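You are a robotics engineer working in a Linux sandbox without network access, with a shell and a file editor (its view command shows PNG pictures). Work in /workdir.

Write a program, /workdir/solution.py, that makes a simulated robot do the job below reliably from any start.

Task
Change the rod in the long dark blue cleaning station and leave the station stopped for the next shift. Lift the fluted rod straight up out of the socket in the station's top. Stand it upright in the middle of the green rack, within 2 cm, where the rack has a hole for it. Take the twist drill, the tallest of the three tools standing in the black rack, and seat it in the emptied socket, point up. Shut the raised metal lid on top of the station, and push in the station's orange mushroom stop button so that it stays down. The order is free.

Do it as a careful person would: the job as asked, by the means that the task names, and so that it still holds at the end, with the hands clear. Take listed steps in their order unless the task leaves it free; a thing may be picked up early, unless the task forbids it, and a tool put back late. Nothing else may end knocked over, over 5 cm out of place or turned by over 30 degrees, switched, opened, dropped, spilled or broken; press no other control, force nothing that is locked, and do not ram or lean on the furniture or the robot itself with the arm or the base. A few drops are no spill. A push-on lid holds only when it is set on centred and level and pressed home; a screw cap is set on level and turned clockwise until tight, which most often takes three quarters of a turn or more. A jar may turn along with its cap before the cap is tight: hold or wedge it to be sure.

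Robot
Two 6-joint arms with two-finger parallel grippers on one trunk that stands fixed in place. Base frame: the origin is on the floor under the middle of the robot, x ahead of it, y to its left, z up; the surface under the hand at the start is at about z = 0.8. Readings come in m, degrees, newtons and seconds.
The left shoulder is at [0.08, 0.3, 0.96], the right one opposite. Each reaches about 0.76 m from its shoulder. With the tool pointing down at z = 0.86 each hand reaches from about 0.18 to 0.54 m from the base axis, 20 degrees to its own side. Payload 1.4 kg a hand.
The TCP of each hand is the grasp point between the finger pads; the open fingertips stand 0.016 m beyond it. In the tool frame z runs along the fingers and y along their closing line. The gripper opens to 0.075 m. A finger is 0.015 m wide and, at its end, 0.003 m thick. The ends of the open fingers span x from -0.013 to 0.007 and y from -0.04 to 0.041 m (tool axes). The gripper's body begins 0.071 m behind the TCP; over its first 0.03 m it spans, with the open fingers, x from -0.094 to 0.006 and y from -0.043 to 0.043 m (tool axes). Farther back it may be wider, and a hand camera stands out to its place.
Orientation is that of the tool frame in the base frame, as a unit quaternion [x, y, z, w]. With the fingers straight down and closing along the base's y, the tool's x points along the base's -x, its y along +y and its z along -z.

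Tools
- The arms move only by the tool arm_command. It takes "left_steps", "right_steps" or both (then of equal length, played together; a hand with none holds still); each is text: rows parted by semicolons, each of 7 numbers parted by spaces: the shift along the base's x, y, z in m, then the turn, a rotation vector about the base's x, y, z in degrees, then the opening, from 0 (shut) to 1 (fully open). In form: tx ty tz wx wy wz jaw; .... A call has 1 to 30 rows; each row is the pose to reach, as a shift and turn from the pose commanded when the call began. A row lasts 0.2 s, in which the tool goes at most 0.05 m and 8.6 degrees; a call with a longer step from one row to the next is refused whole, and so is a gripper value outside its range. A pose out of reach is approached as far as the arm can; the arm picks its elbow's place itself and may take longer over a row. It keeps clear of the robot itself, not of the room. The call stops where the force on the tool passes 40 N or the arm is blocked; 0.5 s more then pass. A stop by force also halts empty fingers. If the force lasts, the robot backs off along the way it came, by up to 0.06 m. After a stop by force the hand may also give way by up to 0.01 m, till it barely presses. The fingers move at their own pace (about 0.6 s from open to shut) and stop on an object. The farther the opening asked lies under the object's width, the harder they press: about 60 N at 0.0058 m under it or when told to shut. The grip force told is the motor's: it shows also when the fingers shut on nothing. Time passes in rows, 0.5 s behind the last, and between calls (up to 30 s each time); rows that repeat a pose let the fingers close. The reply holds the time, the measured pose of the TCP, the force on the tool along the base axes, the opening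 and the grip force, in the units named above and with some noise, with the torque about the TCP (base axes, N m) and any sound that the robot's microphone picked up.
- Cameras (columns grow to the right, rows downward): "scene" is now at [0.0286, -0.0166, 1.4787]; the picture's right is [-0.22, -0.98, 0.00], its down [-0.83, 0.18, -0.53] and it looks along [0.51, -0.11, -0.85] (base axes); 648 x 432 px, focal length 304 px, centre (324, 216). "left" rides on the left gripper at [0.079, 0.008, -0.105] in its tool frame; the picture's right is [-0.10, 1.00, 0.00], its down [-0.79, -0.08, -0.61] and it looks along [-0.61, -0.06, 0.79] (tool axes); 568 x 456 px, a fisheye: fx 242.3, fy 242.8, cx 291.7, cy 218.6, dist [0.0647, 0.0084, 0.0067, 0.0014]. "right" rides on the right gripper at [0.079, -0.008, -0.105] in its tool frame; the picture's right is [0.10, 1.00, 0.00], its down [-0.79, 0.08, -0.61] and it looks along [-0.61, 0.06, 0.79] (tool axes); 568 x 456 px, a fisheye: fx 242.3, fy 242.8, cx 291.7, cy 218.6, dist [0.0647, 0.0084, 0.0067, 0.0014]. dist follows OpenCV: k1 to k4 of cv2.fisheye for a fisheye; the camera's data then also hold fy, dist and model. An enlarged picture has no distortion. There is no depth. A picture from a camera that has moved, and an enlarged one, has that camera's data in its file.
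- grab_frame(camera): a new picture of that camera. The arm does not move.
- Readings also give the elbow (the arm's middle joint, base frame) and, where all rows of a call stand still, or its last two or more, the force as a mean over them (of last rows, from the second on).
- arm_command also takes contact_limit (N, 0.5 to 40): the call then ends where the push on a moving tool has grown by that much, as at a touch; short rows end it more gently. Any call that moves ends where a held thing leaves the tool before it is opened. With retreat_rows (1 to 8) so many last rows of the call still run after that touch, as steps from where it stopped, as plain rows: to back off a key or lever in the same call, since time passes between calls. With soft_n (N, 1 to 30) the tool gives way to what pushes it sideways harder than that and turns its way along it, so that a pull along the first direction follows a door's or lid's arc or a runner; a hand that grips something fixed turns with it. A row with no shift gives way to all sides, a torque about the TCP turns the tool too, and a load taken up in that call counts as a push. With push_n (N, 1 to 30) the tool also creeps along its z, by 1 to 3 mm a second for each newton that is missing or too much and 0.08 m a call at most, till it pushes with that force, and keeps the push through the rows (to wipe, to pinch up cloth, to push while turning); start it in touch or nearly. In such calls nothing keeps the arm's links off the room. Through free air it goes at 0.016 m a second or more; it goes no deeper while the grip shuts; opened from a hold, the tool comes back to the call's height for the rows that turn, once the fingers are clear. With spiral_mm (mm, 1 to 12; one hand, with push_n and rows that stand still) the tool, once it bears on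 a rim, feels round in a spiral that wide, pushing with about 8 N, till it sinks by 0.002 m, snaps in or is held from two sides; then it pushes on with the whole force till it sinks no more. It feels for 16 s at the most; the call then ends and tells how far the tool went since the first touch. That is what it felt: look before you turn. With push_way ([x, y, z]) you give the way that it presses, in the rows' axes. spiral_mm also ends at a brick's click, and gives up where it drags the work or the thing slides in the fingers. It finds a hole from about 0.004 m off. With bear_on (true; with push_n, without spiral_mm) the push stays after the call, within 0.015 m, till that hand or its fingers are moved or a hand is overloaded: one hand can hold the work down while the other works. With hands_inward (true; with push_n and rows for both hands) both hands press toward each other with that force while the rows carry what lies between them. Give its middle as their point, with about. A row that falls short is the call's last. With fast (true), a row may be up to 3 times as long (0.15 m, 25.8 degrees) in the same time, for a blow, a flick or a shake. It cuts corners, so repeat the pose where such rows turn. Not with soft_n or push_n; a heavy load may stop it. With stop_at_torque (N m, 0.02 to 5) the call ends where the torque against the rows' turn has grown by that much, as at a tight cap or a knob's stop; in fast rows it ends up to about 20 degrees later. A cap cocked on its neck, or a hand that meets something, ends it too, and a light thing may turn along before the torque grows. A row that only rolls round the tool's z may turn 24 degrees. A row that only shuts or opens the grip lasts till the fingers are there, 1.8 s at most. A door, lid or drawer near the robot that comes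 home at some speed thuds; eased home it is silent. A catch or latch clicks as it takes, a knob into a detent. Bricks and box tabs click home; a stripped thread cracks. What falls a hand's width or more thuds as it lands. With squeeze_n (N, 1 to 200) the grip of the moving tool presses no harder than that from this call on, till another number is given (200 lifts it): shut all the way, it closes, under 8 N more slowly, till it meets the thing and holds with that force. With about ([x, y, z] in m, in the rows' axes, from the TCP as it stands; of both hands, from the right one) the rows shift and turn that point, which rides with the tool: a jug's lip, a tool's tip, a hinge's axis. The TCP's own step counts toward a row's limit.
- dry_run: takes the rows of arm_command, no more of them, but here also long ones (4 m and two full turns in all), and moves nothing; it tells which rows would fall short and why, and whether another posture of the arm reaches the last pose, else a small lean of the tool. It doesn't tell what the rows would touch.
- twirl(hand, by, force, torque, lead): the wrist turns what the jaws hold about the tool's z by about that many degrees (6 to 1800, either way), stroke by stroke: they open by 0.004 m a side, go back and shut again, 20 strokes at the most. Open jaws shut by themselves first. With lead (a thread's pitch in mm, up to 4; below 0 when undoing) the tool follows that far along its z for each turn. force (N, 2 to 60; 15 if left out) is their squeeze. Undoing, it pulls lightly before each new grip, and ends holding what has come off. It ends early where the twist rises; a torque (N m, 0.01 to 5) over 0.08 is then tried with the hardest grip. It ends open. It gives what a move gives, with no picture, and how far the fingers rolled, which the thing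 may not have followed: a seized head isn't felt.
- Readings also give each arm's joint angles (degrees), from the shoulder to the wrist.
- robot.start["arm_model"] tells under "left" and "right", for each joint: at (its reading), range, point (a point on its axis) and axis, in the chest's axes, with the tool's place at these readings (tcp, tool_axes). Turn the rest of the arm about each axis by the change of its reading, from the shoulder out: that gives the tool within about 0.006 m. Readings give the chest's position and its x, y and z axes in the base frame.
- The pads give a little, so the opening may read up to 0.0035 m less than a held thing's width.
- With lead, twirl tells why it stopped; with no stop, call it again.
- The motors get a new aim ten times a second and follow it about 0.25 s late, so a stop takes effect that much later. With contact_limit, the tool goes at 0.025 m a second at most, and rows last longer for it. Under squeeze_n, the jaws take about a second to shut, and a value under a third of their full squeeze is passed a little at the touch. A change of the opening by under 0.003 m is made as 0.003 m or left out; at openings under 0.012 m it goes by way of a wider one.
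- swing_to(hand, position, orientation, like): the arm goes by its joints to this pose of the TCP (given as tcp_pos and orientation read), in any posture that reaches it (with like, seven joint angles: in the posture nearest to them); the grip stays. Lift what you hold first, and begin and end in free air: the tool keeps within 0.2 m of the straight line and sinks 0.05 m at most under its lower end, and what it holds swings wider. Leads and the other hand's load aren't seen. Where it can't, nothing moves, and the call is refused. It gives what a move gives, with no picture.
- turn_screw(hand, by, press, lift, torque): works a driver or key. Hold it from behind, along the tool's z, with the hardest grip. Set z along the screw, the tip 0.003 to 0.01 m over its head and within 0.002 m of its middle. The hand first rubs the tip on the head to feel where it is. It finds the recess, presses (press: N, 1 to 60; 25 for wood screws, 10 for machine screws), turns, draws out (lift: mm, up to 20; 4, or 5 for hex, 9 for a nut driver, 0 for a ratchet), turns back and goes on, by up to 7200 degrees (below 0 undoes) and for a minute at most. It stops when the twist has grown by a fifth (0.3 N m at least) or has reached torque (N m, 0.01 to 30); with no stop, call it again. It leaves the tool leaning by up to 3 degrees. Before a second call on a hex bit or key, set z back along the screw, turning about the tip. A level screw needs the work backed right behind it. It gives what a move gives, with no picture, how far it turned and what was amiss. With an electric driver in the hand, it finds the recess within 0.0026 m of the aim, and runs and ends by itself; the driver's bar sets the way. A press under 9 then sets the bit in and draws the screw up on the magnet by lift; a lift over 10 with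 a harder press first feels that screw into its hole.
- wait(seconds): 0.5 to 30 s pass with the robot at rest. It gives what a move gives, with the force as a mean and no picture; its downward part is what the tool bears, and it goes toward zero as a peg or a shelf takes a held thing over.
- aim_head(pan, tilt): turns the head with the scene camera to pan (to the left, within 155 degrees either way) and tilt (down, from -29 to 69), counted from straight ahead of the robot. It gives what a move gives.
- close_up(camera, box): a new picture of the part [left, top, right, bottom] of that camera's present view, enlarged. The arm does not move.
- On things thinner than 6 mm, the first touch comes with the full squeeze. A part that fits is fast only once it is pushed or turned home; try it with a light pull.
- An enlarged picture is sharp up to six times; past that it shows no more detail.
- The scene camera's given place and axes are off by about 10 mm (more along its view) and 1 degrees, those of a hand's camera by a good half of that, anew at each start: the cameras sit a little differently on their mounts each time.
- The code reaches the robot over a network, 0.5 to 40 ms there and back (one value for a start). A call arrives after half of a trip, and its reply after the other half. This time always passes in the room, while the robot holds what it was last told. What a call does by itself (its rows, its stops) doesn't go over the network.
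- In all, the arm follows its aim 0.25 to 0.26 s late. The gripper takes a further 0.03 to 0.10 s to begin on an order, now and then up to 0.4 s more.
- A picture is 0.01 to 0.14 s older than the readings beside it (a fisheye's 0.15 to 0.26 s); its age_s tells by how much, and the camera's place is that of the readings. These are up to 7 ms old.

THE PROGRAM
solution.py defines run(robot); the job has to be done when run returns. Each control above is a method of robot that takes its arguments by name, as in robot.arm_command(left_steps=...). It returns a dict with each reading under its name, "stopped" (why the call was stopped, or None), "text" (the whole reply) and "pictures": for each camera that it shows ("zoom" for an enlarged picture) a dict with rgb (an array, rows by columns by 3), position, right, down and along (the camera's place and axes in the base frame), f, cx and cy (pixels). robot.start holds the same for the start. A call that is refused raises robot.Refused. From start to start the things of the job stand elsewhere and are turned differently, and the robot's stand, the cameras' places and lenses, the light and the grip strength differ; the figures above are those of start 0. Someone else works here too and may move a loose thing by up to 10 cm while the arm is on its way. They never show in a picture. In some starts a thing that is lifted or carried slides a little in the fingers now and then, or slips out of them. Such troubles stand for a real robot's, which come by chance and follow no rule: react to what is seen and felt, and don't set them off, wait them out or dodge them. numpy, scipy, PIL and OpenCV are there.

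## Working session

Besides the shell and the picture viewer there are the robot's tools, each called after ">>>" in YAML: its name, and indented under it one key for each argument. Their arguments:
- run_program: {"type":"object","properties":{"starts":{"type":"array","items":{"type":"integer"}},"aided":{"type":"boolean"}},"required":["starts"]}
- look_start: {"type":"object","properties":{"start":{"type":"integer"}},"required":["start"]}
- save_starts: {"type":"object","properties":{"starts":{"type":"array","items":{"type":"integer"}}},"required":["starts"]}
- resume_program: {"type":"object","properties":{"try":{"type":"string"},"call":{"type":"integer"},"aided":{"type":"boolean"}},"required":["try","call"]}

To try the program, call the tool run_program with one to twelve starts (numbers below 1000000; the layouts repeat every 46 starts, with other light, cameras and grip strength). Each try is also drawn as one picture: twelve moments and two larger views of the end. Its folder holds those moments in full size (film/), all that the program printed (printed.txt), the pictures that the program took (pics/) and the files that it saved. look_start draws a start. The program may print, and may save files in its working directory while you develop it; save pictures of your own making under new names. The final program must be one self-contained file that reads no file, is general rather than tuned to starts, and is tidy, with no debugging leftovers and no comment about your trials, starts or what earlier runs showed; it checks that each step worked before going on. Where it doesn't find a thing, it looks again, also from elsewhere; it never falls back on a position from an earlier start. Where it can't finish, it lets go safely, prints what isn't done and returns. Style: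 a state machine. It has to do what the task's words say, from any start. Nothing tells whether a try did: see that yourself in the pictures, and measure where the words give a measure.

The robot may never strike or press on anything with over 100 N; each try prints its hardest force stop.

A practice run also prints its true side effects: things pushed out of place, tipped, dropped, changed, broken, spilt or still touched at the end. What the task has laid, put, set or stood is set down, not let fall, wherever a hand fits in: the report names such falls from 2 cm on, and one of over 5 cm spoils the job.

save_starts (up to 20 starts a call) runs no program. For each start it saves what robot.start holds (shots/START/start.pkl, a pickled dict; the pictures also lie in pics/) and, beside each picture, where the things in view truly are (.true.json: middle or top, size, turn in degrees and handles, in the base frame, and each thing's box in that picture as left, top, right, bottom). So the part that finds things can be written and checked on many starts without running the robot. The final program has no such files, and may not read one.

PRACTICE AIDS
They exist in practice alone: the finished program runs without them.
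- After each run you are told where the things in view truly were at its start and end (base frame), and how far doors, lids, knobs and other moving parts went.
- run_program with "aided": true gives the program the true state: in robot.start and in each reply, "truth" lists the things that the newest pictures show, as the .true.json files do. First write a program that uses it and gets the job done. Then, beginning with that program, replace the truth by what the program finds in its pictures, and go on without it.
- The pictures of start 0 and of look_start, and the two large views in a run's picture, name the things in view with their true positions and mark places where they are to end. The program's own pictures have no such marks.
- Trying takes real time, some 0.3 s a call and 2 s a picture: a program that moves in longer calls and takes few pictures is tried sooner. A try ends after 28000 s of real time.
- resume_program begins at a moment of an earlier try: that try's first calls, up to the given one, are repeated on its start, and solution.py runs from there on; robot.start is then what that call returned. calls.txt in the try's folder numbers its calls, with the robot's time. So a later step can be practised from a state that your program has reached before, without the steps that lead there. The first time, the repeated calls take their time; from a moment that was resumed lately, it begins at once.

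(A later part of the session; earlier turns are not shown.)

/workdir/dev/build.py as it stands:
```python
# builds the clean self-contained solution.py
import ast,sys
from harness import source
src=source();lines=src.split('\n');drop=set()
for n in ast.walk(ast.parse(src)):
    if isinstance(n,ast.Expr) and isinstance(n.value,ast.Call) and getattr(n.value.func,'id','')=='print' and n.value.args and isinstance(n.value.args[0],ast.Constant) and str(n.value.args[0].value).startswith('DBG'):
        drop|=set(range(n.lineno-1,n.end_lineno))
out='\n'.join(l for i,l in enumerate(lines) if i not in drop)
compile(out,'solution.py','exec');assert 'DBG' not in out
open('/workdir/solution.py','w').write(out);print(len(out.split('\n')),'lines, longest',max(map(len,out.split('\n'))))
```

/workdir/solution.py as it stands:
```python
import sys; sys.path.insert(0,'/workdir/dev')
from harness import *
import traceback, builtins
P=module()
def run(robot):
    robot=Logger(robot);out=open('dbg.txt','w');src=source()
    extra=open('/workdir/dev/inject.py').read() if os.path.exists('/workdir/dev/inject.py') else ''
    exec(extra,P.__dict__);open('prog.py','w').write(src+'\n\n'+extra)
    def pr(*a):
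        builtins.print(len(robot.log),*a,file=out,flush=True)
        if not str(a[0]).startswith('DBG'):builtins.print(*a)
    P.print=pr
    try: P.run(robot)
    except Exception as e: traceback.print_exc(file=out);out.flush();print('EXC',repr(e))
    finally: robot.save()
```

```bash
cd /workdir; cat src/p5_job.py
```

```text
class Job:
    """The state machine. Each state is a method that checks its own work and gives the next state."""

    def __init__(self, robot):
        self.rig = Rig(robot)
        self.arms = [Arm(self.rig, 'left'), Arm(self.rig, 'right')]
        self.setter, self.worker = None, None
        self.green, self.black, self.socket = Rack('green rack', 3, True), Rack('black rack', 4, False), Socket()
        self.button = None
        self.rod, self.drill = Piece('rod', 0.1), Piece('drill', 0.089)
        self.piece, self.held = None, None
        self.before, self.ways, self.fluted = None, [], 0.0
        self.sought, self.missed, self.pinched = [], [], []
        self.agenda = [self.begin, self.survey, self.press_button, self.inspect, self.shut_lid,
                       self.choose_rod, self.choose_drill, self.finish]
        self.done, self.failures, self.steps = set(), collections.Counter(), 0

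    # ---- getting about ----

    def nearer(self, point):
        return self.arms[int(point[1] < 0)]

    def blocks(self, but=None):
        """What the hands must keep clear of, but for the tool in one hole."""
        found = [block(Frame([0, 0, 0]), [0, -2, 0], [2, 2, TABLE + 0.016]),
                 block(Frame([0, 0, 0]), [-1, -0.45, 0], [0.17, 0.45, 0.89]),
                 block(self.button, [-0.025, -0.05, 0], [0.15, 0.05, CAP_HEIGHT])]
        if 'lid' not in self.done:
            found.append(block(self.socket.frame, [-0.02, -0.07, 0], [0.065, -0.02, 0.145]))
        for holder in (self.green, self.black, self.socket):
            found.append(block(holder.frame, [*holder.low, -0.1], [*holder.high, 0]))
            found += [block(Hole(holder, index).mouth(), [-ROD_RADIUS] * 2 + [0], [ROD_RADIUS] * 2 + [height])
                      for index, height in holder.tools.items() if Hole(holder, index) != but]
        return found

    def ground(self, point):
        """The height of the surface under a point."""
        for holder in (self.socket, self.green, self.black):
            local = holder.frame.local(point)[:2]
            if (holder.low < local).all() and (local < holder.high).all():
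                return holder.frame(np.r_[local, 0])[2]
        return (self.green.frame.origin[2] + self.black.frame.origin[2]) / 2 + TABLE - RACK_TOP

    def balls(self, arm):
        """The balls that cover a hand and what it holds."""
        if not self.held or arm is not self.worker:
            return HAND_BALLS
        return np.vstack([HAND_BALLS, np.c_[self.held(np.linspace(0, self.piece.length * UP, 6)), np.full(6, 0.008)]])

    def travel(self, arm, goal):
        """Takes an arm to these joint angles over the things on the bench, by the shortest way that is clear."""
        if not arm.aim_known:
            arm.anchor(arm.aim)
        if is_parked(arm):
            arm.swing(folded(goal[0]))
        start, blocks, balls = arm.joints(), self.blocks(), self.balls(arm)

        def gap(stops):
            return min(clearance(arm.tool(a + (b - a) * part), blocks, balls)
                       for a, b in zip([start] + stops, stops) for part in np.linspace(0, 1, 16))

        enough = min(0.035, *(clearance(arm.tool(q), blocks, balls) - 0.002 for q in (start, goal)))
        ways = [[goal]] + [[raised(start, by), raised(goal, by), goal] for by in (12, 25)]
        arm.swing(*max(ways, key=lambda stops: min(gap(stops), enough)))

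    def park(self, arm):
        if not is_parked(arm):
            self.travel(arm, folded(arm.joints()[0]))
            arm.swing(parked(arm.side))

    def view_from(self, arm, point, stands):
        """Goes to the first stand (heading, pitch, way back, height) that the arm reaches with ease."""
        for heading, pitch, back, height in stands:
            tool = Frame(point - back * level(heading) + height * UP, facing(heading, pitch))
            if arm.leeway(tool) > 4:
                self.travel(arm, arm.reach(tool))
                self.rig.call('wait', seconds=0.5)
                return
        raise Trouble(f'the {arm.name} hand cannot get a view of {np.round(point, 2)}')

    def withdraw(self):
        """Lifts each hand that is near something straight off it."""
        for arm in self.arms:
            for _ in range(8):
                if not self.button or clearance(arm.tool(), self.blocks(), self.balls(arm)) > 0.025:
                    break
                with contextlib.suppress(Trouble):
                    arm.line(arm.lifted(0.015), step=0.004)

    # ---- looking ----

    def search(self, rack):
        """Finds a rack with the head, sweeping the bench."""
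        for tilt_by, x in ((0, 0.36), (6, 0.45), (-6, 0.28)):
            for y in sorted((0.0, 0.3, -0.3, 0.6, -0.6), key=lambda y: abs(y - rack.frame.origin[1])):
                near = Frame([x, y, RACK_TOP], rack.frame.axes)
                view = self.rig.head(np.degrees(np.arctan2(y, x)), min(62 - 25 * abs(y) + tilt_by, 68))
                view = self.rig.picture('scene', view.box(near(circle(16) * 0.24), 120))
                frame = rack.find(view, near, 0.26, 0.15, FROM_HEAD)
                if frame:
                    view = self.rig.picture('scene', self.rig.picture('scene').box(frame(rack.holes * 2.4), 110))
                    frame = rack.refine(view, frame, (0.004, 0.004, 0.01), FROM_HEAD)
                if frame:
                    rack.frame, rack.overview = frame, (view, frame)
                    return
        raise Trouble(f'the {rack.name} was not found')

    def sight_rack(self, rack):
        """Looks at a rack from above with the hand's camera. Gives the picture and the rack's frame in it."""
        arm = self.worker
        for attempt, back in enumerate((0.03, 0.1, 0.03, 0.06)):
            if attempt == 2:
                self.park(arm)
                self.search(rack)
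            middle = rack.frame.origin
            heading = bearing(arm.side, middle) + (0, 20, -20)[self.failures.total() % 3]
            self.view_from(arm, middle, [(heading, pitch, back + more, 0.145 + back / 2) for pitch, more in (
                (62, 0.01), (70, 0), (80, 0), (90, 0), (52, 0.05), (44, 0.09), (36, 0.15))])
            frame = rack.find(arm.look(), rack.frame, 0.19, 0.4, LOOSE)
            if frame:
                view = arm.look(frame(rack.holes * 1.5) + np.array([0, 0.08])[:, None, None] * UP)
                frame = rack.refine(view, frame, (0.003, 0.003, 0.006), LOOSE, whole=True)
            if frame:
                print('DBG sighted', rack.name, np.round(1000 * (frame.origin - rack.frame.origin)))
                rack.frame = frame
                return view, frame
        raise Trouble(f'the {rack.name} is not where it was seen')

    def sight_station(self, arm, near, finder, size):
        """Finds the socket's ring or the button's disc with the hand's camera."""
        heading = bearing(arm.side, near.origin)
        for aside, height in np.roll([(0.035, 0.14), (-0.035, 0.12), (0.0, 0.16)], -self.failures.total(), 0):
            self.view_from(arm, near.origin + arm.side * aside * level(heading + 90),
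                           [(heading, pitch, back, height) for back in (0.11, 0.14, 0.17) for pitch in (35, 28)])
            first = finder(arm.look(near(circle(8) * 0.1)), near, 0.08, LOOSE)
            frame = first and finder(arm.look(first(circle(8) * size)), first, 0.01, LOOSE)
            if frame and np.linalg.norm(frame.origin - first.origin) < 0.009:
                return frame
        raise Trouble('a part of the station is not where it was expected')

    def scan(self):
        """Looks at the whole bench with the head, with both arms out of the way."""
        for arm in self.arms:
            self.park(arm)
        middle = Frame([0.59, self.socket.frame.origin[1] - 0.1, TABLE]) if self.before is None else self.before.frame
        wide = self.rig.head(np.degrees(np.arctan2(middle.origin[1], 0.55)), 52)
        corners = np.array([[x, y, 0] for x in (-0.21, 0.21) for y in (-0.19, 0.19)])
        tiles = [wide.box(middle(corners + [x, y, 0]), 100) for x in (-0.2, 0.2) for y in (-0.36, 0, 0.36)]
        return Scan([self.rig.picture('scene', box) for box in tiles], middle, (0.4, 0.54))

    def sight(self, holder):
        if holder is self.socket:
            holder.frame = self.sight_station(self.worker, self.button * Frame(BUTTON_TO_SOCKET), holder.find, 0.03)
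        else:
            self.sight_rack(holder)

    def track(self, holder, must=True):
        """Follows the socket or a rack from close by. Gives the picture, or None if it was not made out."""
        near = holder.frame
        around = near(holder.holes[:, None] + circle(8) * 0.022)
        view = self.worker.look(np.vstack([*around, near(0.02 * UP)]))
        for reach in ((0.004, 0.007, 0.003), (0.014, 0.012, 0.012), (0.028, 0.02, 0.028))[:2 + must]:
            frame = holder.refine(view, near, reach, TIGHT if holder is self.socket else LOOSE)
            if frame:
                holder.frame = frame
                return view
        if must:
            raise Trouble(f'the {holder.name} was lost from view')
        return None

    # ---- handling rods ----

    def holding(self):
        return 0.005 < self.worker.width() < 0.013

    def check_hold(self):
        if not self.holding():
            raise Trouble('the fingers hold nothing')

    def plan_grasp(self, hole):
        """The heading and the grasp for the piece in a hole, such that it can be set into its goal as well."""
        arm, piece, blocks, plans = self.worker, self.piece, self.blocks(hole), []
        for pitch, ahead in itertools.product(np.arange(25, 12, -2.5), (0.0, 0.005)):
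            held = grasp(piece.length, pitch, ahead)
            (here, heading), (there, _) = (h.best_heading(arm, held, blocks) for h in (hole, piece.goal))
            plans.append((min(here, there, 8) + 0.1 * pitch - 300 * ahead, heading, held))
        _, heading, held = max(plans, key=lambda plan: plan[0])
        print('DBG plan', np.round([p[0] for p in plans], 1), round(heading - bearing(arm.side, hole.mouth().origin)))
        return heading, held

    def take(self, hole):
        """Lifts the piece straight out of a hole."""
        arm, depth = self.worker, hole.holder.depth
        back = 0.015 if hole.holder is self.socket and self.failures['take_piece'] % 2 else 0.0
        arm.grip(hole.holder.opening)
        for _ in range(2):
            heading, held = self.plan_grasp(hole)
            self.travel(arm, arm.reach(hole.hover(arm, held, heading, 0.055)))
            over = max(0.016, self.piece.length - depth + 0.018 - held.local(np.zeros(3))[2])
            arm.arrive(hole.lookout(arm, held, heading, over, over - 0.014, back))
            self.track(hole.holder, must=not hole.beside)
            if arm.leeway(hole.pose(held, heading, 0.006)) > 4:
                break
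        arm.line(hole.pose(held, heading, 0.0), step=0.008)
        arm.steer(held, hole.mouth(heading) * Frame(-0.008 * UP))
        self.track(hole.holder, must=False)
        bottom = hole.mouth(heading) * Frame(-depth * UP)
        for gain in GAINS:
            arm.steer(held, bottom, gain)
            foot = bottom.inverse() * arm.tool() * held
            print('DBG pick', np.round(1000 * foot.origin, 1), np.round(np.degrees(foot.up[:2]), 1))
            if np.abs(foot.origin / [0.0025, 0.002, 0.003]).max() < 1 and np.abs(foot.up[:2]).max() < 0.035:
                break
        arm.grip(0.0)
        if not self.holding():
            arm.grip(hole.holder.opening)
            raise Trouble(f'the fingers missed the {self.piece.name}')
        found = arm.tool().inverse() * bottom
        self.held = Frame(found.origin * [1, 0, 1], align(held.up, unit(found.up * [1, 0, 1])) @ held.axes)
        print('DBG held', arm.width(), np.round(1000 * found.origin, 1), np.round(found.up, 3))
        hole.holder.tools.pop(hole.index, None)
        self.piece.seated = False
        arm.bear(ROD_WEIGHT)
        for _ in range(6):
            height = self.foot(hole, heading).origin[2]
            print('DBG lift', np.round(1000 * self.foot(hole, heading).origin, 1))
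            if height > 0.003:
                break
            arm.line(arm.tool().shifted(min(0.008 - height, 0.012) * hole.mouth().up), step=0.004)
        arm.line(hole.hover(arm, self.held, heading, 0.06))
        self.check_hold()

    def foot(self, hole, heading):
        """The frame of the held rod's foot, as seen from a hole's mouth."""
        return hole.mouth(heading).inverse() * self.worker.tool() * self.held

    def look_at_foot(self, slides):
        """A close picture of where the held rod's foot may be, with the camera's place in the tool frame."""
        arm = self.worker
        view = arm.look((arm.tool() * self.held)(np.outer([-max(slides) - 0.012, 0.018 - min(slides)], UP)))
        return view.carried(arm.tool().inverse())

    def measure_held(self, views, slides, swing):
        """Tells how the rod now sits in the fingers, if it has slid by one of these lengths and swung so far."""
        feet = [Silhouette(views, self.held, -slide - 0.011, -slide + 0.016).foot() for slide in slides]
        feet = [(score - 30 * np.linalg.norm(place), place) for score, place in feet
                if score and np.linalg.norm(place[:2]) < swing]
        print('DBG slid', [(round(s, 2), np.round(1000 * p, 1).tolist()) for s, p in feet])
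        if feet:
            _, place = max(feet, key=lambda foot: foot[0])
            up = unit(self.held.local(np.zeros(3))[2] * UP - place)
            self.held = self.held * Frame(place, align(UP, up))
        return bool(feet)

    def come_over(self, hole):
        """Brings the held rod over a hole and measures how it has slid in the fingers. Gives the heading."""
        arm = self.worker
        for measured in range(3):
            planned = self.held
            score, heading = hole.best_heading(arm, planned, self.blocks())
            print('DBG put', round(score, 1), round(heading - bearing(arm.side, hole.mouth().origin)))
            if measured and score < -8:
                raise Trouble(f'the {hole.holder.name} is out of reach with this grasp')
            self.travel(arm, arm.reach(hole.hover(arm, planned, heading, 0.065) * Frame([0, 0.014, 0])))
            views = [self.look_at_foot(SLIDES)]
            for height, aside in ((0.055, -0.014), (0.045, 0.0)):
                arm.line(hole.hover(arm, planned, heading, height) * Frame([0, aside, 0]), step=0.012)
                views.append(self.look_at_foot(SLIDES))
            self.measure_held(views, SLIDES, 0.03)
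            arm.arrive(hole.lookout(arm, self.held, heading, 0.022, 0.012), step=0.01)
            self.check_hold()
            self.track(hole.holder)
            if (self.measure_held([self.look_at_foot(SLIDES)], SLIDES, 0.014)
                    and self.held.up @ planned.up > np.cos(0.07) and score > -8):
                break
            arm.line(arm.lifted(0.03))
< truncated lines 277-460 >
....places[tuple(spot)] + self.head_error()
            middle[2] = self.ground(middle) + ROD_RADIUS
            ends = middle + np.outer([-0.5, 0.5], level(heading)) * length
            if free < 0.032 or setter.leeway(lying(*ends) * final.inverse()) < -40:
                continue
            again = ease(setter, lying(*ends) * final.inverse(), blocks, 0.036)
            for rise in np.arange(-3, 4) * 0.015:
                tool = lying(*(ends + np.outer(np.maximum([rise, -rise], 0), UP))) * self.held.inverse()
                score = ease(arm, tool, blocks, 0.02)
                plans.append((score + 3 * min(score, 0) + again - 80 * abs(rise) + 100 * min(free, 0.08), tool))
        if not plans:
            raise Trouble('there is no room on the table')
        score, tool = max(plans, key=lambda plan: plan[0])
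        print('DBG lay', round(score, 1), np.round((tool * self.held)([[0, 0, 0], [0, 0, length]]), 3).tolist(), np.round(np.degrees(solve(arm.side, tool)[0])))
        return tool

    def let_go(self):
        """Lowers the held piece onto what is under it, and opens the fingers."""
        arm = self.worker
        lowest = arm.tool()(np.vstack([self.held(np.outer([0, self.piece.length], UP)), TIP]))
        drop = min(point[2] - ROD_RADIUS - self.ground(point) for point in lowest)
        down = arm.tool().shifted(-drop * UP)
        arm.line(down.shifted(min(drop, 0.012) * UP), step=0.012)
        arm.line(down.shifted(-0.006 * UP), step=0.004)
        arm.bear(0.0)
        arm.grip(0.016)
        self.held = None
        arm.grip(0.03)
        arm.line(arm.lifted(0.05), step=0.008)

    # ---- the states ----

    def next_part(self):
        self.failures.clear()
        self.steps = 0
        return self.agenda.pop(0)

    def begin(self):
        for arm in self.arms:
            arm.grip(FULL_OPENING)
            arm.swing(arm.joints() + np.radians([0, -12, -10, 5, 0, 0]))
            arm.anchor(np.radians([40 * arm.side, -20, 100, -15, 0, 0]))
            arm.find_camera()
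            arm.swing(folded(0.7 * arm.side), parked(arm.side))
        return self.next_part

    def survey(self):
        for pan, tilt in ((0, 48), (-25, 45), (25, 45), (-50, 40), (0, 30)):
            view = self.rig.head(pan, tilt)
            button = find_button(view, Frame([0.7, 0, STATION_TOP]), (0.3, 0.8), FROM_HEAD)
            if button:
                break
        else:
            raise Trouble('the stop button was not found')
        place = view.meet(view.project(button.origin), Frame(STATION_TOP * UP)) + STATION_TOP * UP
        self.button = Frame(place, spin(2, station_turn(view, place)))
        self.socket.frame = self.button * Frame(BUTTON_TO_SOCKET)
        self.socket.tools[0] = self.rod.length - self.socket.depth
        for rack, beside in ((self.green, 0.05), (self.black, -0.15)):
            rack.frame = Frame([0.35, self.socket.frame.origin[1] + beside, RACK_TOP])
        for rack in (self.green, self.black):
            self.search(rack)
        self.setter = self.worker = self.nearer(self.socket.frame.origin)
        return self.next_part

    def press_button(self):
        arm = self.nearer(self.button.origin)
        arm.grip(0.0)
        disc = arm.learn(self.sight_station(arm, self.button, find_button, 0.065), STATION_TOP)
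        heading = bearing(arm.side, disc.origin)

        def over(height):
            return Frame(disc(height * UP), facing(heading, pitch)) * Frame(-TIP)

        for pitch in (40, 35, 30, 25, 20, 15):
            if arm.leeway(over(0.06)) > 8:
                break
        arm.line(over(CAP_HEIGHT + 0.025))
        view = arm.look(disc(circle(8) * 0.06))
        disc = find_button(view, disc, 0.01, LOOSE) or disc
        print('DBG cap before', cap_height(view, disc), pitch)
        self.rig.sounds.clear()
        arm.line(over(CAP_HEIGHT - 0.002), step=0.006)
        for force in range(4 + 3 * self.failures.total(), 21, 2):
            if arm.bear(-force, TIP, rows=4) or self.rig.heard('click'):
                break
        print('DBG force', force, self.rig.sounds, disc.local(arm.tool()(TIP)))
        arm.bear(0.0, rows=4)
        arm.swing(arm.reach(over(CAP_HEIGHT + 0.025)))
        view = arm.look(disc(circle(8) * 0.06))
        disc = find_button(view, disc, 0.01, LOOSE)
        down = self.rig.heard('click') or (disc and cap_height(view, disc) < CAP_HEIGHT - 0.7 * CAP_TRAVEL)
        print('DBG cap after', disc and cap_height(view, disc))
        arm.line(arm.tool().shifted(0.04 * UP - 0.1 * level(heading)))
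        if not down:
            raise Trouble('the stop button did not stay down')
        self.done.add('button')
        if arm is not self.worker:
            self.park(arm)
        return self.next_part

    def inspect(self):
        """Tells what stands in the racks, and which tool is the drill."""
        if self.failures['inspect']:
            self.park(self.worker)
        for rack in (self.green, self.black):
            if self.failures['inspect']:
                self.search(rack)
            close = self.sight_rack(rack)
            rack.measure_tools([rack.overview, close])
            rack.frame = self.worker.learn(rack.frame, RACK_TOP)
            print('DBG tools', rack.name, {k: round(float(v), 3) for k, v in rack.tools.items()})
        heights = sorted(self.black.tools.values())
        if len(heights) != 3 and self.failures['inspect'] < 2:
            raise Trouble('the three tools in the black rack were not told apart')
        if len(heights) < 2 or heights[-1] - heights[-2] < 0.007:
            raise Trouble('no tool in the black rack is plainly the tallest')
        self.drill.home = Hole(self.black, max(self.black.tools, key=self.black.tools.get))
        return self.next_part

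    def shut_lid(self):
        arm = self.worker
        arm.grip(0.0)
        self.sight(self.socket)
        self.socket.frame = arm.learn(self.socket.frame, STATION_TOP)

        def at(x, y, z):
            """The fingertips at a place by the socket, or as near as the arm is long."""
            place = self.socket.frame([x, y, z])
            tool = Frame(place, facing(bearing(arm.side, place), 8)) * Frame(-TIP)
            return tool * Frame(min(arm.spare(tool) - 0.002, 0) * UP)

        arm.line(at(-0.09, -0.005, 0.085))
        self.rig.sounds.clear()
        arm.line(at(-0.04, -0.005, 0.106))
        arm.line(at(-0.002, -0.012, 0.106), step=0.01)
        for y, z in ((-0.065, 0.1), (-0.095, 0.088), (-0.11, 0.08), (-0.12, 0.072), (-0.13, 0.066)):
            arm.line(at(-0.002, y, z), step=0.008)
            print('DBG lid', y, self.rig.sounds)
            if self.rig.heard('click'):
                break
        arm.line(at(-0.06, -0.06, 0.11))
        if not self.rig.heard('click'):
            raise Trouble('the lid did not fall shut')
        self.done.add('lid')
        return self.next_part

    def choose_rod(self):
        self.piece = self.rod
        self.rod.hole = self.rod.home = Hole(self.socket, 0)
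        self.rod.goal = Hole(self.green, 4)
        self.before = self.scan()
        return self.take_piece

    def choose_drill(self):
        if 'rod' not in self.done or not self.drill.home:
            return self.next_part
        self.piece = self.drill
        self.drill.hole, self.drill.goal = self.drill.home, Hole(self.socket, 0)
        self.worker, self.before = self.setter, self.scan()
        self.sight(self.black)
        return self.take_piece

    def take_piece(self):
        self.take(self.piece.hole)
        return self.set_piece

    def set_piece(self):
        goal = self.piece.goal
        if goal.holder is not self.socket or self.failures:
            self.sight(goal.holder)
        self.piece.hole = goal
        self.put(goal)
        return self.find_piece

    def put_back(self):
        """Returns the piece to where it came from, for a fresh grasp."""
        self.sight(self.piece.home.holder)
        self.piece.hole = self.piece.home
        self.put(self.piece.home)
        return self.find_piece

    def find_piece(self):
        """Looks whether the piece stands where it was last worked at, or nearby. Unless seated, it is taken anew."""
        piece, last = self.piece, self.piece.hole
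        holder = last.holder
        holder.tools[last.index] = piece.length - holder.depth
        if self.worker is not self.setter:
            self.park(self.worker)
            self.worker = self.setter
        try:
            self.sight(holder)
        except Trouble:
            self.track(holder)
        finally:
            del holder.tools[last.index]
        hole = last if piece.seated and self.stands_at(last.mouth()) else self.locate(holder)
        piece.seated = piece.seated and hole == last and not hole.beside
        if not hole:
            return self.seek_piece
        piece.hole, holder.tools[hole.index] = hole, piece.length - holder.depth
        if hole != piece.goal or not piece.seated:
            return self.take_piece
        self.done.add(piece.name)
        return self.next_part

    def seek_piece(self):
        """Looks with the head where the piece has got to. What the head cannot see is left to a hand's camera."""
        self.worker = self.setter
        scan, error = self.scan(), self.head_error()
        wide, eye = self.rig.picture('scene'), scan.eye + error
        leads = [(-0.1 * repeats(ends, self.sought), [(0.0, ends)], 0.0) for ends in self.hiding_places(eye)]
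        for ends in scan.new_bars(self.before):
            ways = self.ways_to_lie(eye, ends - scan.eye)
            print('DBG new', np.round(ends, 3).tolist(), len(ways), self.is_standing_tool(eye, ends - scan.eye))
            if ways and not self.is_standing_tool(eye, ends - scan.eye):
                doubt, likeliest = ways[0]
                view = self.rig.picture('scene', wide.box(ends[:, None] + circle(8) * 0.03, 70))
                score, _, fluted = fit_bar(view.carried(Frame(error)), likeliest, 0.008)
                print('DBG ways', round(score, 3), round(fluted, 2), repeats(likeliest, self.sought), [(round(1000 * d), np.round(e, 3).tolist()) for d, e in ways[:2]])
                leads.append((score - 4 * doubt - 0.04 * repeats(likeliest, self.sought), ways, fluted))
        score, self.ways, self.fluted = max(leads, key=lambda lead: lead[0])
        if score < -0.15:
            raise Trouble(f'the {self.piece.name} was not found on the bench')
        return self.fetch_piece

    def fetch_piece(self):
        """Picks the piece up from where it lies."""
        ways, fluted = self.ways, self.fluted
        self.sought.append(ways[0][1])
        plan = self.plan_fetch(ways[0][1][::1 if fluted > 0 else -1], self.arms)
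        arm = self.worker = plan.arm
        for rise, reach in ((0.08, 0.04), (0.04, 0.02)):
            ends, more = self.sight_bar(plan, ways, rise, reach)
            ways, fluted = [(0.0, ends)], fluted + more / 2
            plan = self.plan_fetch(ends[::1 if fluted > 0 else -1], [arm])
        arm.grip(plan.opening)
        self.travel(arm, arm.reach(arm.drawn_in(plan.tool.shifted(0.04 * UP))))
        arm.arrive(arm.drawn_in(plan.tool.shifted(0.018 * UP)), step=0.008)
        arm.line(plan.tool.shifted(-0.01 * UP), step=0.004)
        for _ in range(2):
            print('DBG touch', np.round(1000 * (arm.tool().origin - plan.tool.origin), 1))
            if arm.tool().origin[2] > plan.tool.origin[2] - 0.003:
                arm.lower(0.008)
        print('DBG touch', np.round(1000 * (arm.tool().origin - plan.tool.origin), 1))
        if arm.tool().origin[2] < plan.tool.origin[2] + 0.01:
            arm.shut_slowly()
        print('DBG pinch', arm.width(), np.round(1000 * (arm.tool().origin - plan.tool.origin), 1))
        if not self.holding() or arm.width() > 2 * ROD_RADIUS + 0.0004:
            self.missed.append(ends)
            self.pinched.append(plan.tool(TIP))
            arm.grip(min(arm.width() + 0.006, FULL_OPENING))
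            arm.swing(arm.reach(arm.lifted(0.02)))
            raise Trouble(f'the fingers missed the {self.piece.name}')
        self.held, arm.load, arm.bearer = plan.held, ROD_WEIGHT, np.zeros(3)
        self.sought, self.missed, self.pinched = [], [], []
        arm.swing(arm.reach(arm.lifted(0.015)))
        arm.line(arm.lifted(0.06), step=0.012)
        self.check_hold()
        return self.set_piece if plan.final else self.lay_piece

    def lay_piece(self):
        """Lays the piece on the table, for a fresh grasp."""
        arm = self.worker
        if self.failures['lay_piece'] < 2:
            tool = self.plan_lay()
            self.travel(arm, arm.reach(arm.drawn_in(tool.shifted(0.05 * UP))))
            arm.arrive(tool.shifted(0.025 * UP), step=0.01)
        self.let_go()
        return self.seek_piece

    def finish(self):
        for arm in self.arms:
            self.park(arm)
        return None

    def after_trouble(self, state):
        """The state to go on with: the same once more, a way round the trouble, or the next part of the job."""
        self.failures[state.__name__] += 1
        times = self.failures[state.__name__]
        if self.held and not self.holding():
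            self.held, self.worker.load = None, 0.0
        self.withdraw()
        if state in (self.begin, self.survey, self.finish):
            return state if self.failures.total() < 3 else None
        if state in (self.press_button, self.inspect, self.shut_lid, self.choose_drill):
            return state if self.failures.total() < 4 else self.next_part
        if self.held and state in (self.take_piece, self.set_piece):
            return self.put_back if state == self.set_piece and times % 2 == 0 else self.set_piece
        if self.held:
            return self.lay_piece
        if state == self.fetch_piece:
            return self.find_piece if times % 3 == 1 and not self.missed else self.seek_piece
        in_doubt = state == self.find_piece or (state == self.take_piece and self.piece.hole.beside)
        return self.seek_piece if state == self.lay_piece or (in_doubt and times % 3 == 0) else self.find_piece

    def step(self, state):
        """Runs a state and gives the next one. A part of the job that takes too many is given up."""
        self.steps += 1
        if self.steps > (44 if self.held else 36):
            return self.next_part()
        try:
            return state()
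        except Trouble as trouble:
            print(f'{state.__name__}: {trouble}')
            return self.after_trouble(state)


def run(robot):
    job = Job(robot)
    state = job.next_part
    while state:
        print('DBG state', state.__name__)
        state = job.step(state)
    for part, left in (('button', 'the stop button is not pressed'), ('lid', 'the lid is not shut'),
                       ('rod', 'the rod is not in the green rack'), ('drill', 'the drill is not in the socket')):
        if part not in job.done:
            print(f'Not done: {left}.')
```

```bash
cd /workdir; sed -n 250,465p src/p5_job.py
```

```text
            _, place = max(feet, key=lambda foot: foot[0])
            up = unit(self.held.local(np.zeros(3))[2] * UP - place)
            self.held = self.held * Frame(place, align(UP, up))
        return bool(feet)

    def come_over(self, hole):
        """Brings the held rod over a hole and measures how it has slid in the fingers. Gives the heading."""
        arm = self.worker
        for measured in range(3):
            planned = self.held
            score, heading = hole.best_heading(arm, planned, self.blocks())
            print('DBG put', round(score, 1), round(heading - bearing(arm.side, hole.mouth().origin)))
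            if measured and score < -8:
                raise Trouble(f'the {hole.holder.name} is out of reach with this grasp')
            self.travel(arm, arm.reach(hole.hover(arm, planned, heading, 0.065) * Frame([0, 0.014, 0])))
            views = [self.look_at_foot(SLIDES)]
            for height, aside in ((0.055, -0.014), (0.045, 0.0)):
                arm.line(hole.hover(arm, planned, heading, height) * Frame([0, aside, 0]), step=0.012)
                views.append(self.look_at_foot(SLIDES))
            self.measure_held(views, SLIDES, 0.03)
            arm.arrive(hole.lookout(arm, self.held, heading, 0.022, 0.012), step=0.01)
            self.check_hold()
            self.track(hole.holder)
            if (self.measure_held([self.look_at_foot(SLIDES)], SLIDES, 0.014)
                    and self.held.up @ planned.up > np.cos(0.07) and score > -8):
                break
            arm.line(arm.lifted(0.03))
        return heading

    def find_mouth(self, hole, heading, aim):
        """Steers the held rod's foot to just over a place in a hole's mouth and lowers it. Tells whether it went in."""
        arm = self.worker
        for step, gain in enumerate(GAINS):
            mouth = hole.mouth(heading)
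            descent = jacobian(arm.side, arm.joints(), mouth.origin)[:3] @ arm.dip() @ mouth.axes
            arm.steer(self.held, mouth * Frame(aim - (0.005 if step else 0.009) * descent), gain)
            self.check_hold()
            self.track(hole.holder)
            if not step:
                self.measure_held([self.look_at_foot(SLIDES[:2])], SLIDES[:2], 0.011)
            foot = self.foot(hole, heading)
            height = foot.origin[2]
            off = foot.origin + max(height, 0) * descent - aim
            print('DBG seek', np.round(1000 * off[:2], 1), np.round(1000 * height, 1), np.round(np.degrees(foot.up[:2]), 1))
            on_aim = np.linalg.norm(off[:2]) < 0.001 and np.abs(foot.up[:2]).max() < 0.05
            if height < -0.0025 or (on_aim and height < 0.01):
                break
        above = arm.aim
        for push in (0.0035, 0.004, 0.006, 0.007):
            arm.lower(np.clip(height, 0, 0.012) + push, SWAY * (height < 0.0005))
            self.track(hole.holder, must=False)
            before, (*off, height) = height, self.foot(hole, heading).origin
            print('DBG down', np.round(1000 * self.foot(hole, heading).origin, 1))
            if height < -0.003:
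                return True
            if (np.abs(off - aim[:2]) > [0.003, 0.0025]).any() or height > max(before - 0.001, 0.003):
                break
        arm.approach(above)
        return False

    def sink(self, hole, heading):
        """Takes the rod's foot down to the bottom of the hole that it is in."""
        arm, stalls, before = self.worker, 0, np.inf
        arm.lower(np.clip(self.foot(hole, heading).origin[2] + 0.009, 0, 0.005))
        while True:
            left = hole.holder.depth + self.foot(hole, heading).origin[2]
            stalls, before = stalls + (left > before - 0.0015), left
            print('DBG seat', np.round(1000 * self.foot(hole, heading).origin, 1))
            if left < 0.002 or stalls > 1:
                break
            arm.line(arm.tool().shifted(-min(left, 0.005) * hole.mouth().up), step=0.004)
        arm.bear(-2.0)
        left = hole.holder.depth + self.foot(hole, heading).origin[2]
        print('DBG pushed', np.round(1000 * self.foot(hole, heading).origin, 1))
        arm.bear(0.0)
        if left > 0.009:
            raise Trouble(f'the {self.piece.name} does not go down in the {hole.holder.name}')

    def put(self, hole):
        """Sets the held piece down to the bottom of a hole, lets go and lifts the hand off it."""
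        arm = self.worker
        arm.bear(ROD_WEIGHT, rows=1)
        heading = self.come_over(hole)
        if not any(self.find_mouth(hole, heading, np.array([beyond, 0, 0])) for beyond in AIMS):
            raise Trouble(f'the hole of the {hole.holder.name} was not found')
        self.sink(hole, heading)
        arm.grip(hole.holder.opening)
        held, self.held, self.piece.seated = self.held, None, True
        hole.holder.tools[hole.index] = self.piece.length - hole.holder.depth
        arm.swing(arm.reach(arm.lifted(0.02)))
        arm.line(hole.hover(arm, held, heading, 0.055))

    def stands_at(self, mouth):
        """Whether a rod stands at a frame. It is looked for where it would rise in front of a hole's far rim."""
        view = self.worker.look(mouth([[0, 0, 0], [0, 0, 0.03]]))
        eye = mouth.local(view.camera.origin)
        low = BORE * eye[2] / np.hypot(*eye[:2])
        return low < 0.035 and Silhouette([view], mouth, low, low + 0.013).stands()

    # ---- picking up a rod that has fallen ----

    def locate(self, holder):
        """The hole of a holder in or beside which the piece stands, or None."""
        view = self.track(holder).without(np.reshape(self.standing_tools(), (-1, 3)), 0.008)
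        free = [index for index in range(len(holder.holes)) if index not in holder.tools]
        for place in find_feet(view, holder.frame, holder.holes.max(0)[:2] + 1.2 * holder.rim + 0.015)[:3]:
            index = min(free, key=lambda index: np.linalg.norm(place - holder.holes[index]))
            off = place - holder.holes[index]
            print('DBG foot at', index, np.round(1000 * off, 1))
            if self.stands_at(holder.frame * Frame(place)):
                return Hole(holder, index, tuple(off[:2]) if np.linalg.norm(off) > 0.004 else ())
        return None

    def head_error(self):
        """The shift from where the head sees the racks to where the working hand sees them."""
        return np.mean([rack.frame.origin - rack.overview[1].origin for rack in (self.green, self.black)], 0)

    def ways_to_lie(self, eye, rays):
        """The ways in which the piece could lie or lean with its ends on two rays, the likeliest first."""
        ways = []
        floors = [self.ground(point) for point in (np.zeros(3), self.green.frame.origin, self.socket.frame.origin)]
        for floor, rise in itertools.product(floors, np.arange(-8, 9) * 0.12 * self.piece.length):
            heights = floor + ROD_RADIUS + np.maximum([rise, -rise], 0)
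            ends = eye + rays * ((heights - eye[2]) / rays[:, 2])[:, None]
            middle, length = ends.mean(0), np.linalg.norm(ends[1] - ends[0])
            rests = ends[heights.argmin()] if rise else middle
            unseen = self.piece.length + 0.003 - length
            doubt = abs(unseen) + 0.006 if rise else max(-unseen, min(unseen, 0.005 + unseen / 5))
            if abs(self.ground(rests) - floor) < 0.015 and self.ground(middle) < middle[2] + 0.004:
                ways.append((doubt, middle + (ends - middle) * self.piece.length / length))
        ways.sort(key=lambda way: way[0])
        return [way for way in ways if way[0] < ways[0][0] + 0.014][:6]

    def hiding_places(self, eye):
        """The ends of the piece if it lay along one of those sides of the racks that hide it from an eye."""
        for rack, heading in itertools.product((self.green, self.black), range(0, 360, 90)):
            out = rack.frame.axes @ level(heading)
            if out @ (rack.frame.origin - eye) > 0.18:
                middle = rack.frame.origin + out * (abs(level(heading)[:2] @ rack.high) + 0.01)
                middle[2] = self.ground(middle) + ROD_RADIUS
                yield middle + np.outer([-0.5, 0.5], np.cross(UP, out)) * self.piece.length

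    def standing_tools(self):
        """Points along each of the tools that are known to stand in the holes."""
        return [Hole(holder, index).mouth()(np.linspace(0, height * UP, 12))
                for holder in (self.green, self.black, self.socket) for index, height in holder.tools.items()]

    def is_standing_tool(self, eye, rays):
        """Whether two rays both pass by one standing tool."""
        return any(np.linalg.norm(np.cross(axis[:, None] - eye, unit(rays)), axis=-1).min(0).max() < 0.014
                   for axis in self.standing_tools())

    def plan_fetch(self, ends, arms):
        """The best way to pick up the piece that lies from foot to tip, shunning where it was pinched in vain."""
        length, blocks, setter = self.piece.length, self.blocks(), self.setter
        slope = abs(ends[0, 2] - ends[1, 2]) / length
        widest = 15 + 150 * slope ** 4
        flip = Frame(length * UP, spin(0, np.pi))
        holds = [(pinch(pitch, shallow(pitch), height) * end, -abs(height / length - 0.5) * 4 + pitch / 40, False)
                 for pitch in (20, 0, -15, -30, -45, -55, -62, -70) for end in (Frame(np.zeros(3)), flip)
                 for height in np.linspace(0.018, length - 0.018, 5)]
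        for pitch in (25, 20, 16, 12.5) if slope < 0.08 and setter in arms else ():
            held = grasp(length, pitch, shallow(pitch))
            there = self.piece.goal.best_heading(setter, held, blocks)[0]
            holds += [(held, 5 + min(there, 8) / 2, True)] if there > -2 else []
        plans = []
        for held, worth, final in holds:
            grip = lying(*ends)(held.local(TIP)[2] * UP)
            worth -= 3 * sum(np.linalg.norm(grip - place) < 0.014 for place in self.pinched)
            for arm, askew, roll in itertools.product([setter] if final else arms, (0, 12, -12, 24, -24, 38, -38),
                                                      np.linspace(-widest, widest, 3 + 2 * int(5 * slope))):
                bar = lying(*(grip + (ends - grip) @ spin(2, np.radians(askew)).T))
                tool = bar * Frame(np.zeros(3), spin(2, np.radians(roll))) * held.inverse()
                opening = 0.036 + 0.03 * np.tan(np.radians(abs(askew)))
                score = ease(arm, tool, blocks, opening)
                score += 3 * min(score, 0) + worth - 3 * abs(roll) / widest - 4 * (arm is not setter)
                score -= abs(askew) / 8 / max(-tool.up[2], 0.2) ** 2
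                plans.append(Fetch(score, arm, tool, held, opening, final and self.ground(grip) > grip[2] - 0.01))
        plan = max(plans, key=lambda plan: plan.score)
        print('DBG fetch', round(plan.score, 1), plan.arm.name, plan.final, np.round(plan.tool.origin, 3), np.round(plan.held.origin * 1000),
              np.round(plan.held.up, 2), round(plan.opening, 3), np.round(np.degrees(solve(plan.arm.side, plan.tool)[0])))
        if plan.score < -40:
            raise Trouble(f'the {self.piece.name} lies out of reach')
        return plan

    def sight_bar(self, plan, ways, rise, reach):
        """Looks at the lying piece from over a planned grasp. Gives its ends, and how fluted the second one is."""
        arm = plan.arm
        rise = max(rise, rise + 0.04 + ways[0][1][:, 2].max() - plan.tool(HAND_BALLS[0, :3])[2])
        self.travel(arm, arm.reach(arm.drawn_in(plan.tool.shifted(rise * UP))))
        arm.grip(FULL_OPENING)
        view = arm.look(np.vstack([ends[:, None] + circle(8) * (reach + 0.01) for _, ends in ways]))
        view = view.without(np.reshape(self.standing_tools(), (-1, 3)), 0.009)
        fits = [(doubt, *fit_bar(view, ends, reach)) for doubt, ends in ways]
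        print('DBG bars', [(round(1000 * d), round(float(s), 3), round(1000 * (e[1, 2] - e[0, 2])), round(float(f), 2)) for d, s, e, f in fits])
        _, score, ends, fluted = max(fits, key=lambda fit: fit[1] - 3 * fit[0] - 0.02 * repeats(fit[2], self.missed))
        print('DBG bar', np.round(ends, 3).tolist())
        if score < 0.175:
            raise Trouble(f'the {self.piece.name} was not made out where it lies')
        return ends, fluted

    def plan_lay(self):
        """The tool's pose for laying the held piece on the bare table, where it can be taken by the proper end."""
        arm, setter, length, blocks = self.worker, self.setter, self.piece.length, self.blocks()
        room = self.before.room(self.socket.frame([*self.socket.low, 0])[0] - 0.02)
        final, plans = grasp(length, 16, shallow(16)), []
        spots = np.argwhere(room[::24, ::24] > 0.04) * 24
        for spot, heading in itertools.product(spots, range(0, 360, 20)):
            cells = spot + np.outer([-0.5, 0.5], level(heading)[:2]) * length / Scan.cell
            free = ndimage.map_coordinates(room, cells.T, order=0).min()
            middle = self.before.places[tuple(spot)] + self.head_error()
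            middle[2] = self.ground(middle) + ROD_RADIUS
            ends = middle + np.outer([-0.5, 0.5], level(heading)) * length
            if free < 0.032 or setter.leeway(lying(*ends) * final.inverse()) < -40:
                continue
            again = ease(setter, lying(*ends) * final.inverse(), blocks, 0.036)
```

```bash
cd /workdir; ls runs | tail -30; grep -n "slid\|state\|put \|cannot\|:" runs/047_start259/dbg.txt | head -80
```

```text
044_start236
044_start237
044_start238
044_start239
044_start240
044_start241
044_start242
044_start243
044_start244
044_start245
044_start246
044_start247
045_start245
045_start247
046_start248
046_start249
046_start250
046_start251
046_start252
046_start253
046_start254
046_start255
046_start256
046_start257
046_start258
046_start259
047_start251
047_start259
047_start260
047_start261
1:0 DBG state next_part
2:0 DBG state begin
3:18 DBG state next_part
4:18 DBG state survey
8:30 DBG state next_part
9:30 DBG state press_button
13:42 DBG force 6 ['heard: click'] [0.0043 0.0016 0.037 ]
15:50 DBG state next_part
16:50 DBG state inspect
19:55 DBG tools green rack {8: 0.048}
22:59 DBG tools black rack {2: 0.047, 5: 0.061, 9: 0.048}
23:59 DBG state next_part
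24:59 DBG state shut_lid
31:70 DBG lid -0.11 ['heard: click']
32:71 DBG state next_part
33:71 DBG state choose_rod
34:81 DBG state take_piece
35:81 take_piece: injected
36:81 DBG state find_piece
44:88 DBG state take_piece
53:103 DBG state set_piece
56:108 DBG put 5.6 -58
62:115 DBG slid [(np.float64(1.14), [-13.8, 0.3, -7.8])]
63:115 set_piece: the left arm cannot reach [0.278 0.346 0.943]
64:116 DBG state set_piece
68:136 DBG put -9.2 50
74:143 DBG slid []
75:143 set_piece: the left arm cannot reach [0.28  0.333 0.953]
76:143 DBG state put_back
84:152 DBG put 11.1 0
90:158 DBG slid [(np.float64(2.17), [11.8, -0.5, -4.4])]
96:162 DBG slid [(np.float64(2.18), [0.9, -0.1, -0.2])]
97:163 DBG put 3.0 0
101:169 DBG slid [(np.float64(2.73), [-0.1, 0.0, 0.3])]
107:172 DBG slid [(np.float64(2.73), [0.4, -0.4, -0.7])]
111:174 put_back: the socket was lost from view
112:176 DBG state lay_piece
114:185 DBG state seek_piece
117:198 DBG state fetch_piece
129:214 DBG state set_piece
132:219 DBG put 9.5 55
137:225 DBG slid [(np.float64(0.92), [14.5, -0.4, -0.1]), (np.float64(0.55), [14.5, -1.6, -21.5])]
142:228 DBG slid [(np.float64(2.45), [1.2, 0.7, 1.9])]
143:229 DBG put 10.6 65
146:235 DBG slid []
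151:238 DBG slid [(np.float64(2.42), [-3.1, -0.1, 1.7])]
155:241 DBG slid [(np.float64(2.77), [-0.7, 0.0, 0.2])]
170:255 DBG slid [(np.float64(2.84), [0.4, -0.1, 0.1])]
183:270 DBG state find_piece
187:275 DBG state next_part
188:275 DBG state choose_drill
191:291 DBG state take_piece
201:305 DBG state set_piece
202:306 DBG put 3.4 0
208:313 DBG slid [(np.float64(2.94), [0.2, 0.1, 0.1])]
214:317 DBG slid [(np.float64(2.41), [-0.1, 0.0, 0.2])]
218:320 DBG slid [(np.float64(2.42), [-0.0, -0.3, -0.1])]
229:333 DBG state find_piece
235:338 DBG state next_part
236:338 DBG state finish
```

```bash
cd /workdir; mkdir -p old/src_ctx12; cp src/p*.py old/src_ctx12/; cd dev; ls inject.py 2>/dev/null; python3 build.py; python3 lint.py; cd ..; wc solution.py; grep -n "DBG\|open(\|import " solution.py; diff old/solution_clean_044.py solution.py; cp solution.py old/solution_clean_048.py
```

```text
1934 lines, longest 120
never used run
never used __call__
never used __mul__
attrs never read []
methods never read []
[(1921, "print(f'{state.__name__}: {trouble}')"), (1933, "print(f'Not done: {left}.')")]
 1933 11322 96260 solution.py
2:import collections
3:import contextlib
4:import copy
5:import dataclasses
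6:import itertools
8:import cv2
9:import numpy as np
10:from scipy import ndimage
11:from scipy.optimize import least_squares, lsq_linear
12:from scipy.spatial.transform import Rotation
1130c1130
<     def lookout(self, arm, held, heading, height, lowest):
---
>     def lookout(self, arm, held, heading, height, lowest, least_back=0.0):
1133c1133
<         for back in np.arange(0, 0.06, 0.003):
---
>         for back in np.arange(least_back, 0.06, 0.003):
1375a1376
>         back = 0.015 if hole.holder is self.socket and self.failures['take_piece'] % 2 else 0.0
1381c1382
<             arm.arrive(hole.lookout(arm, held, heading, over, over - 0.014))
---
>             arm.arrive(hole.lookout(arm, held, heading, over, over - 0.014, back))
```

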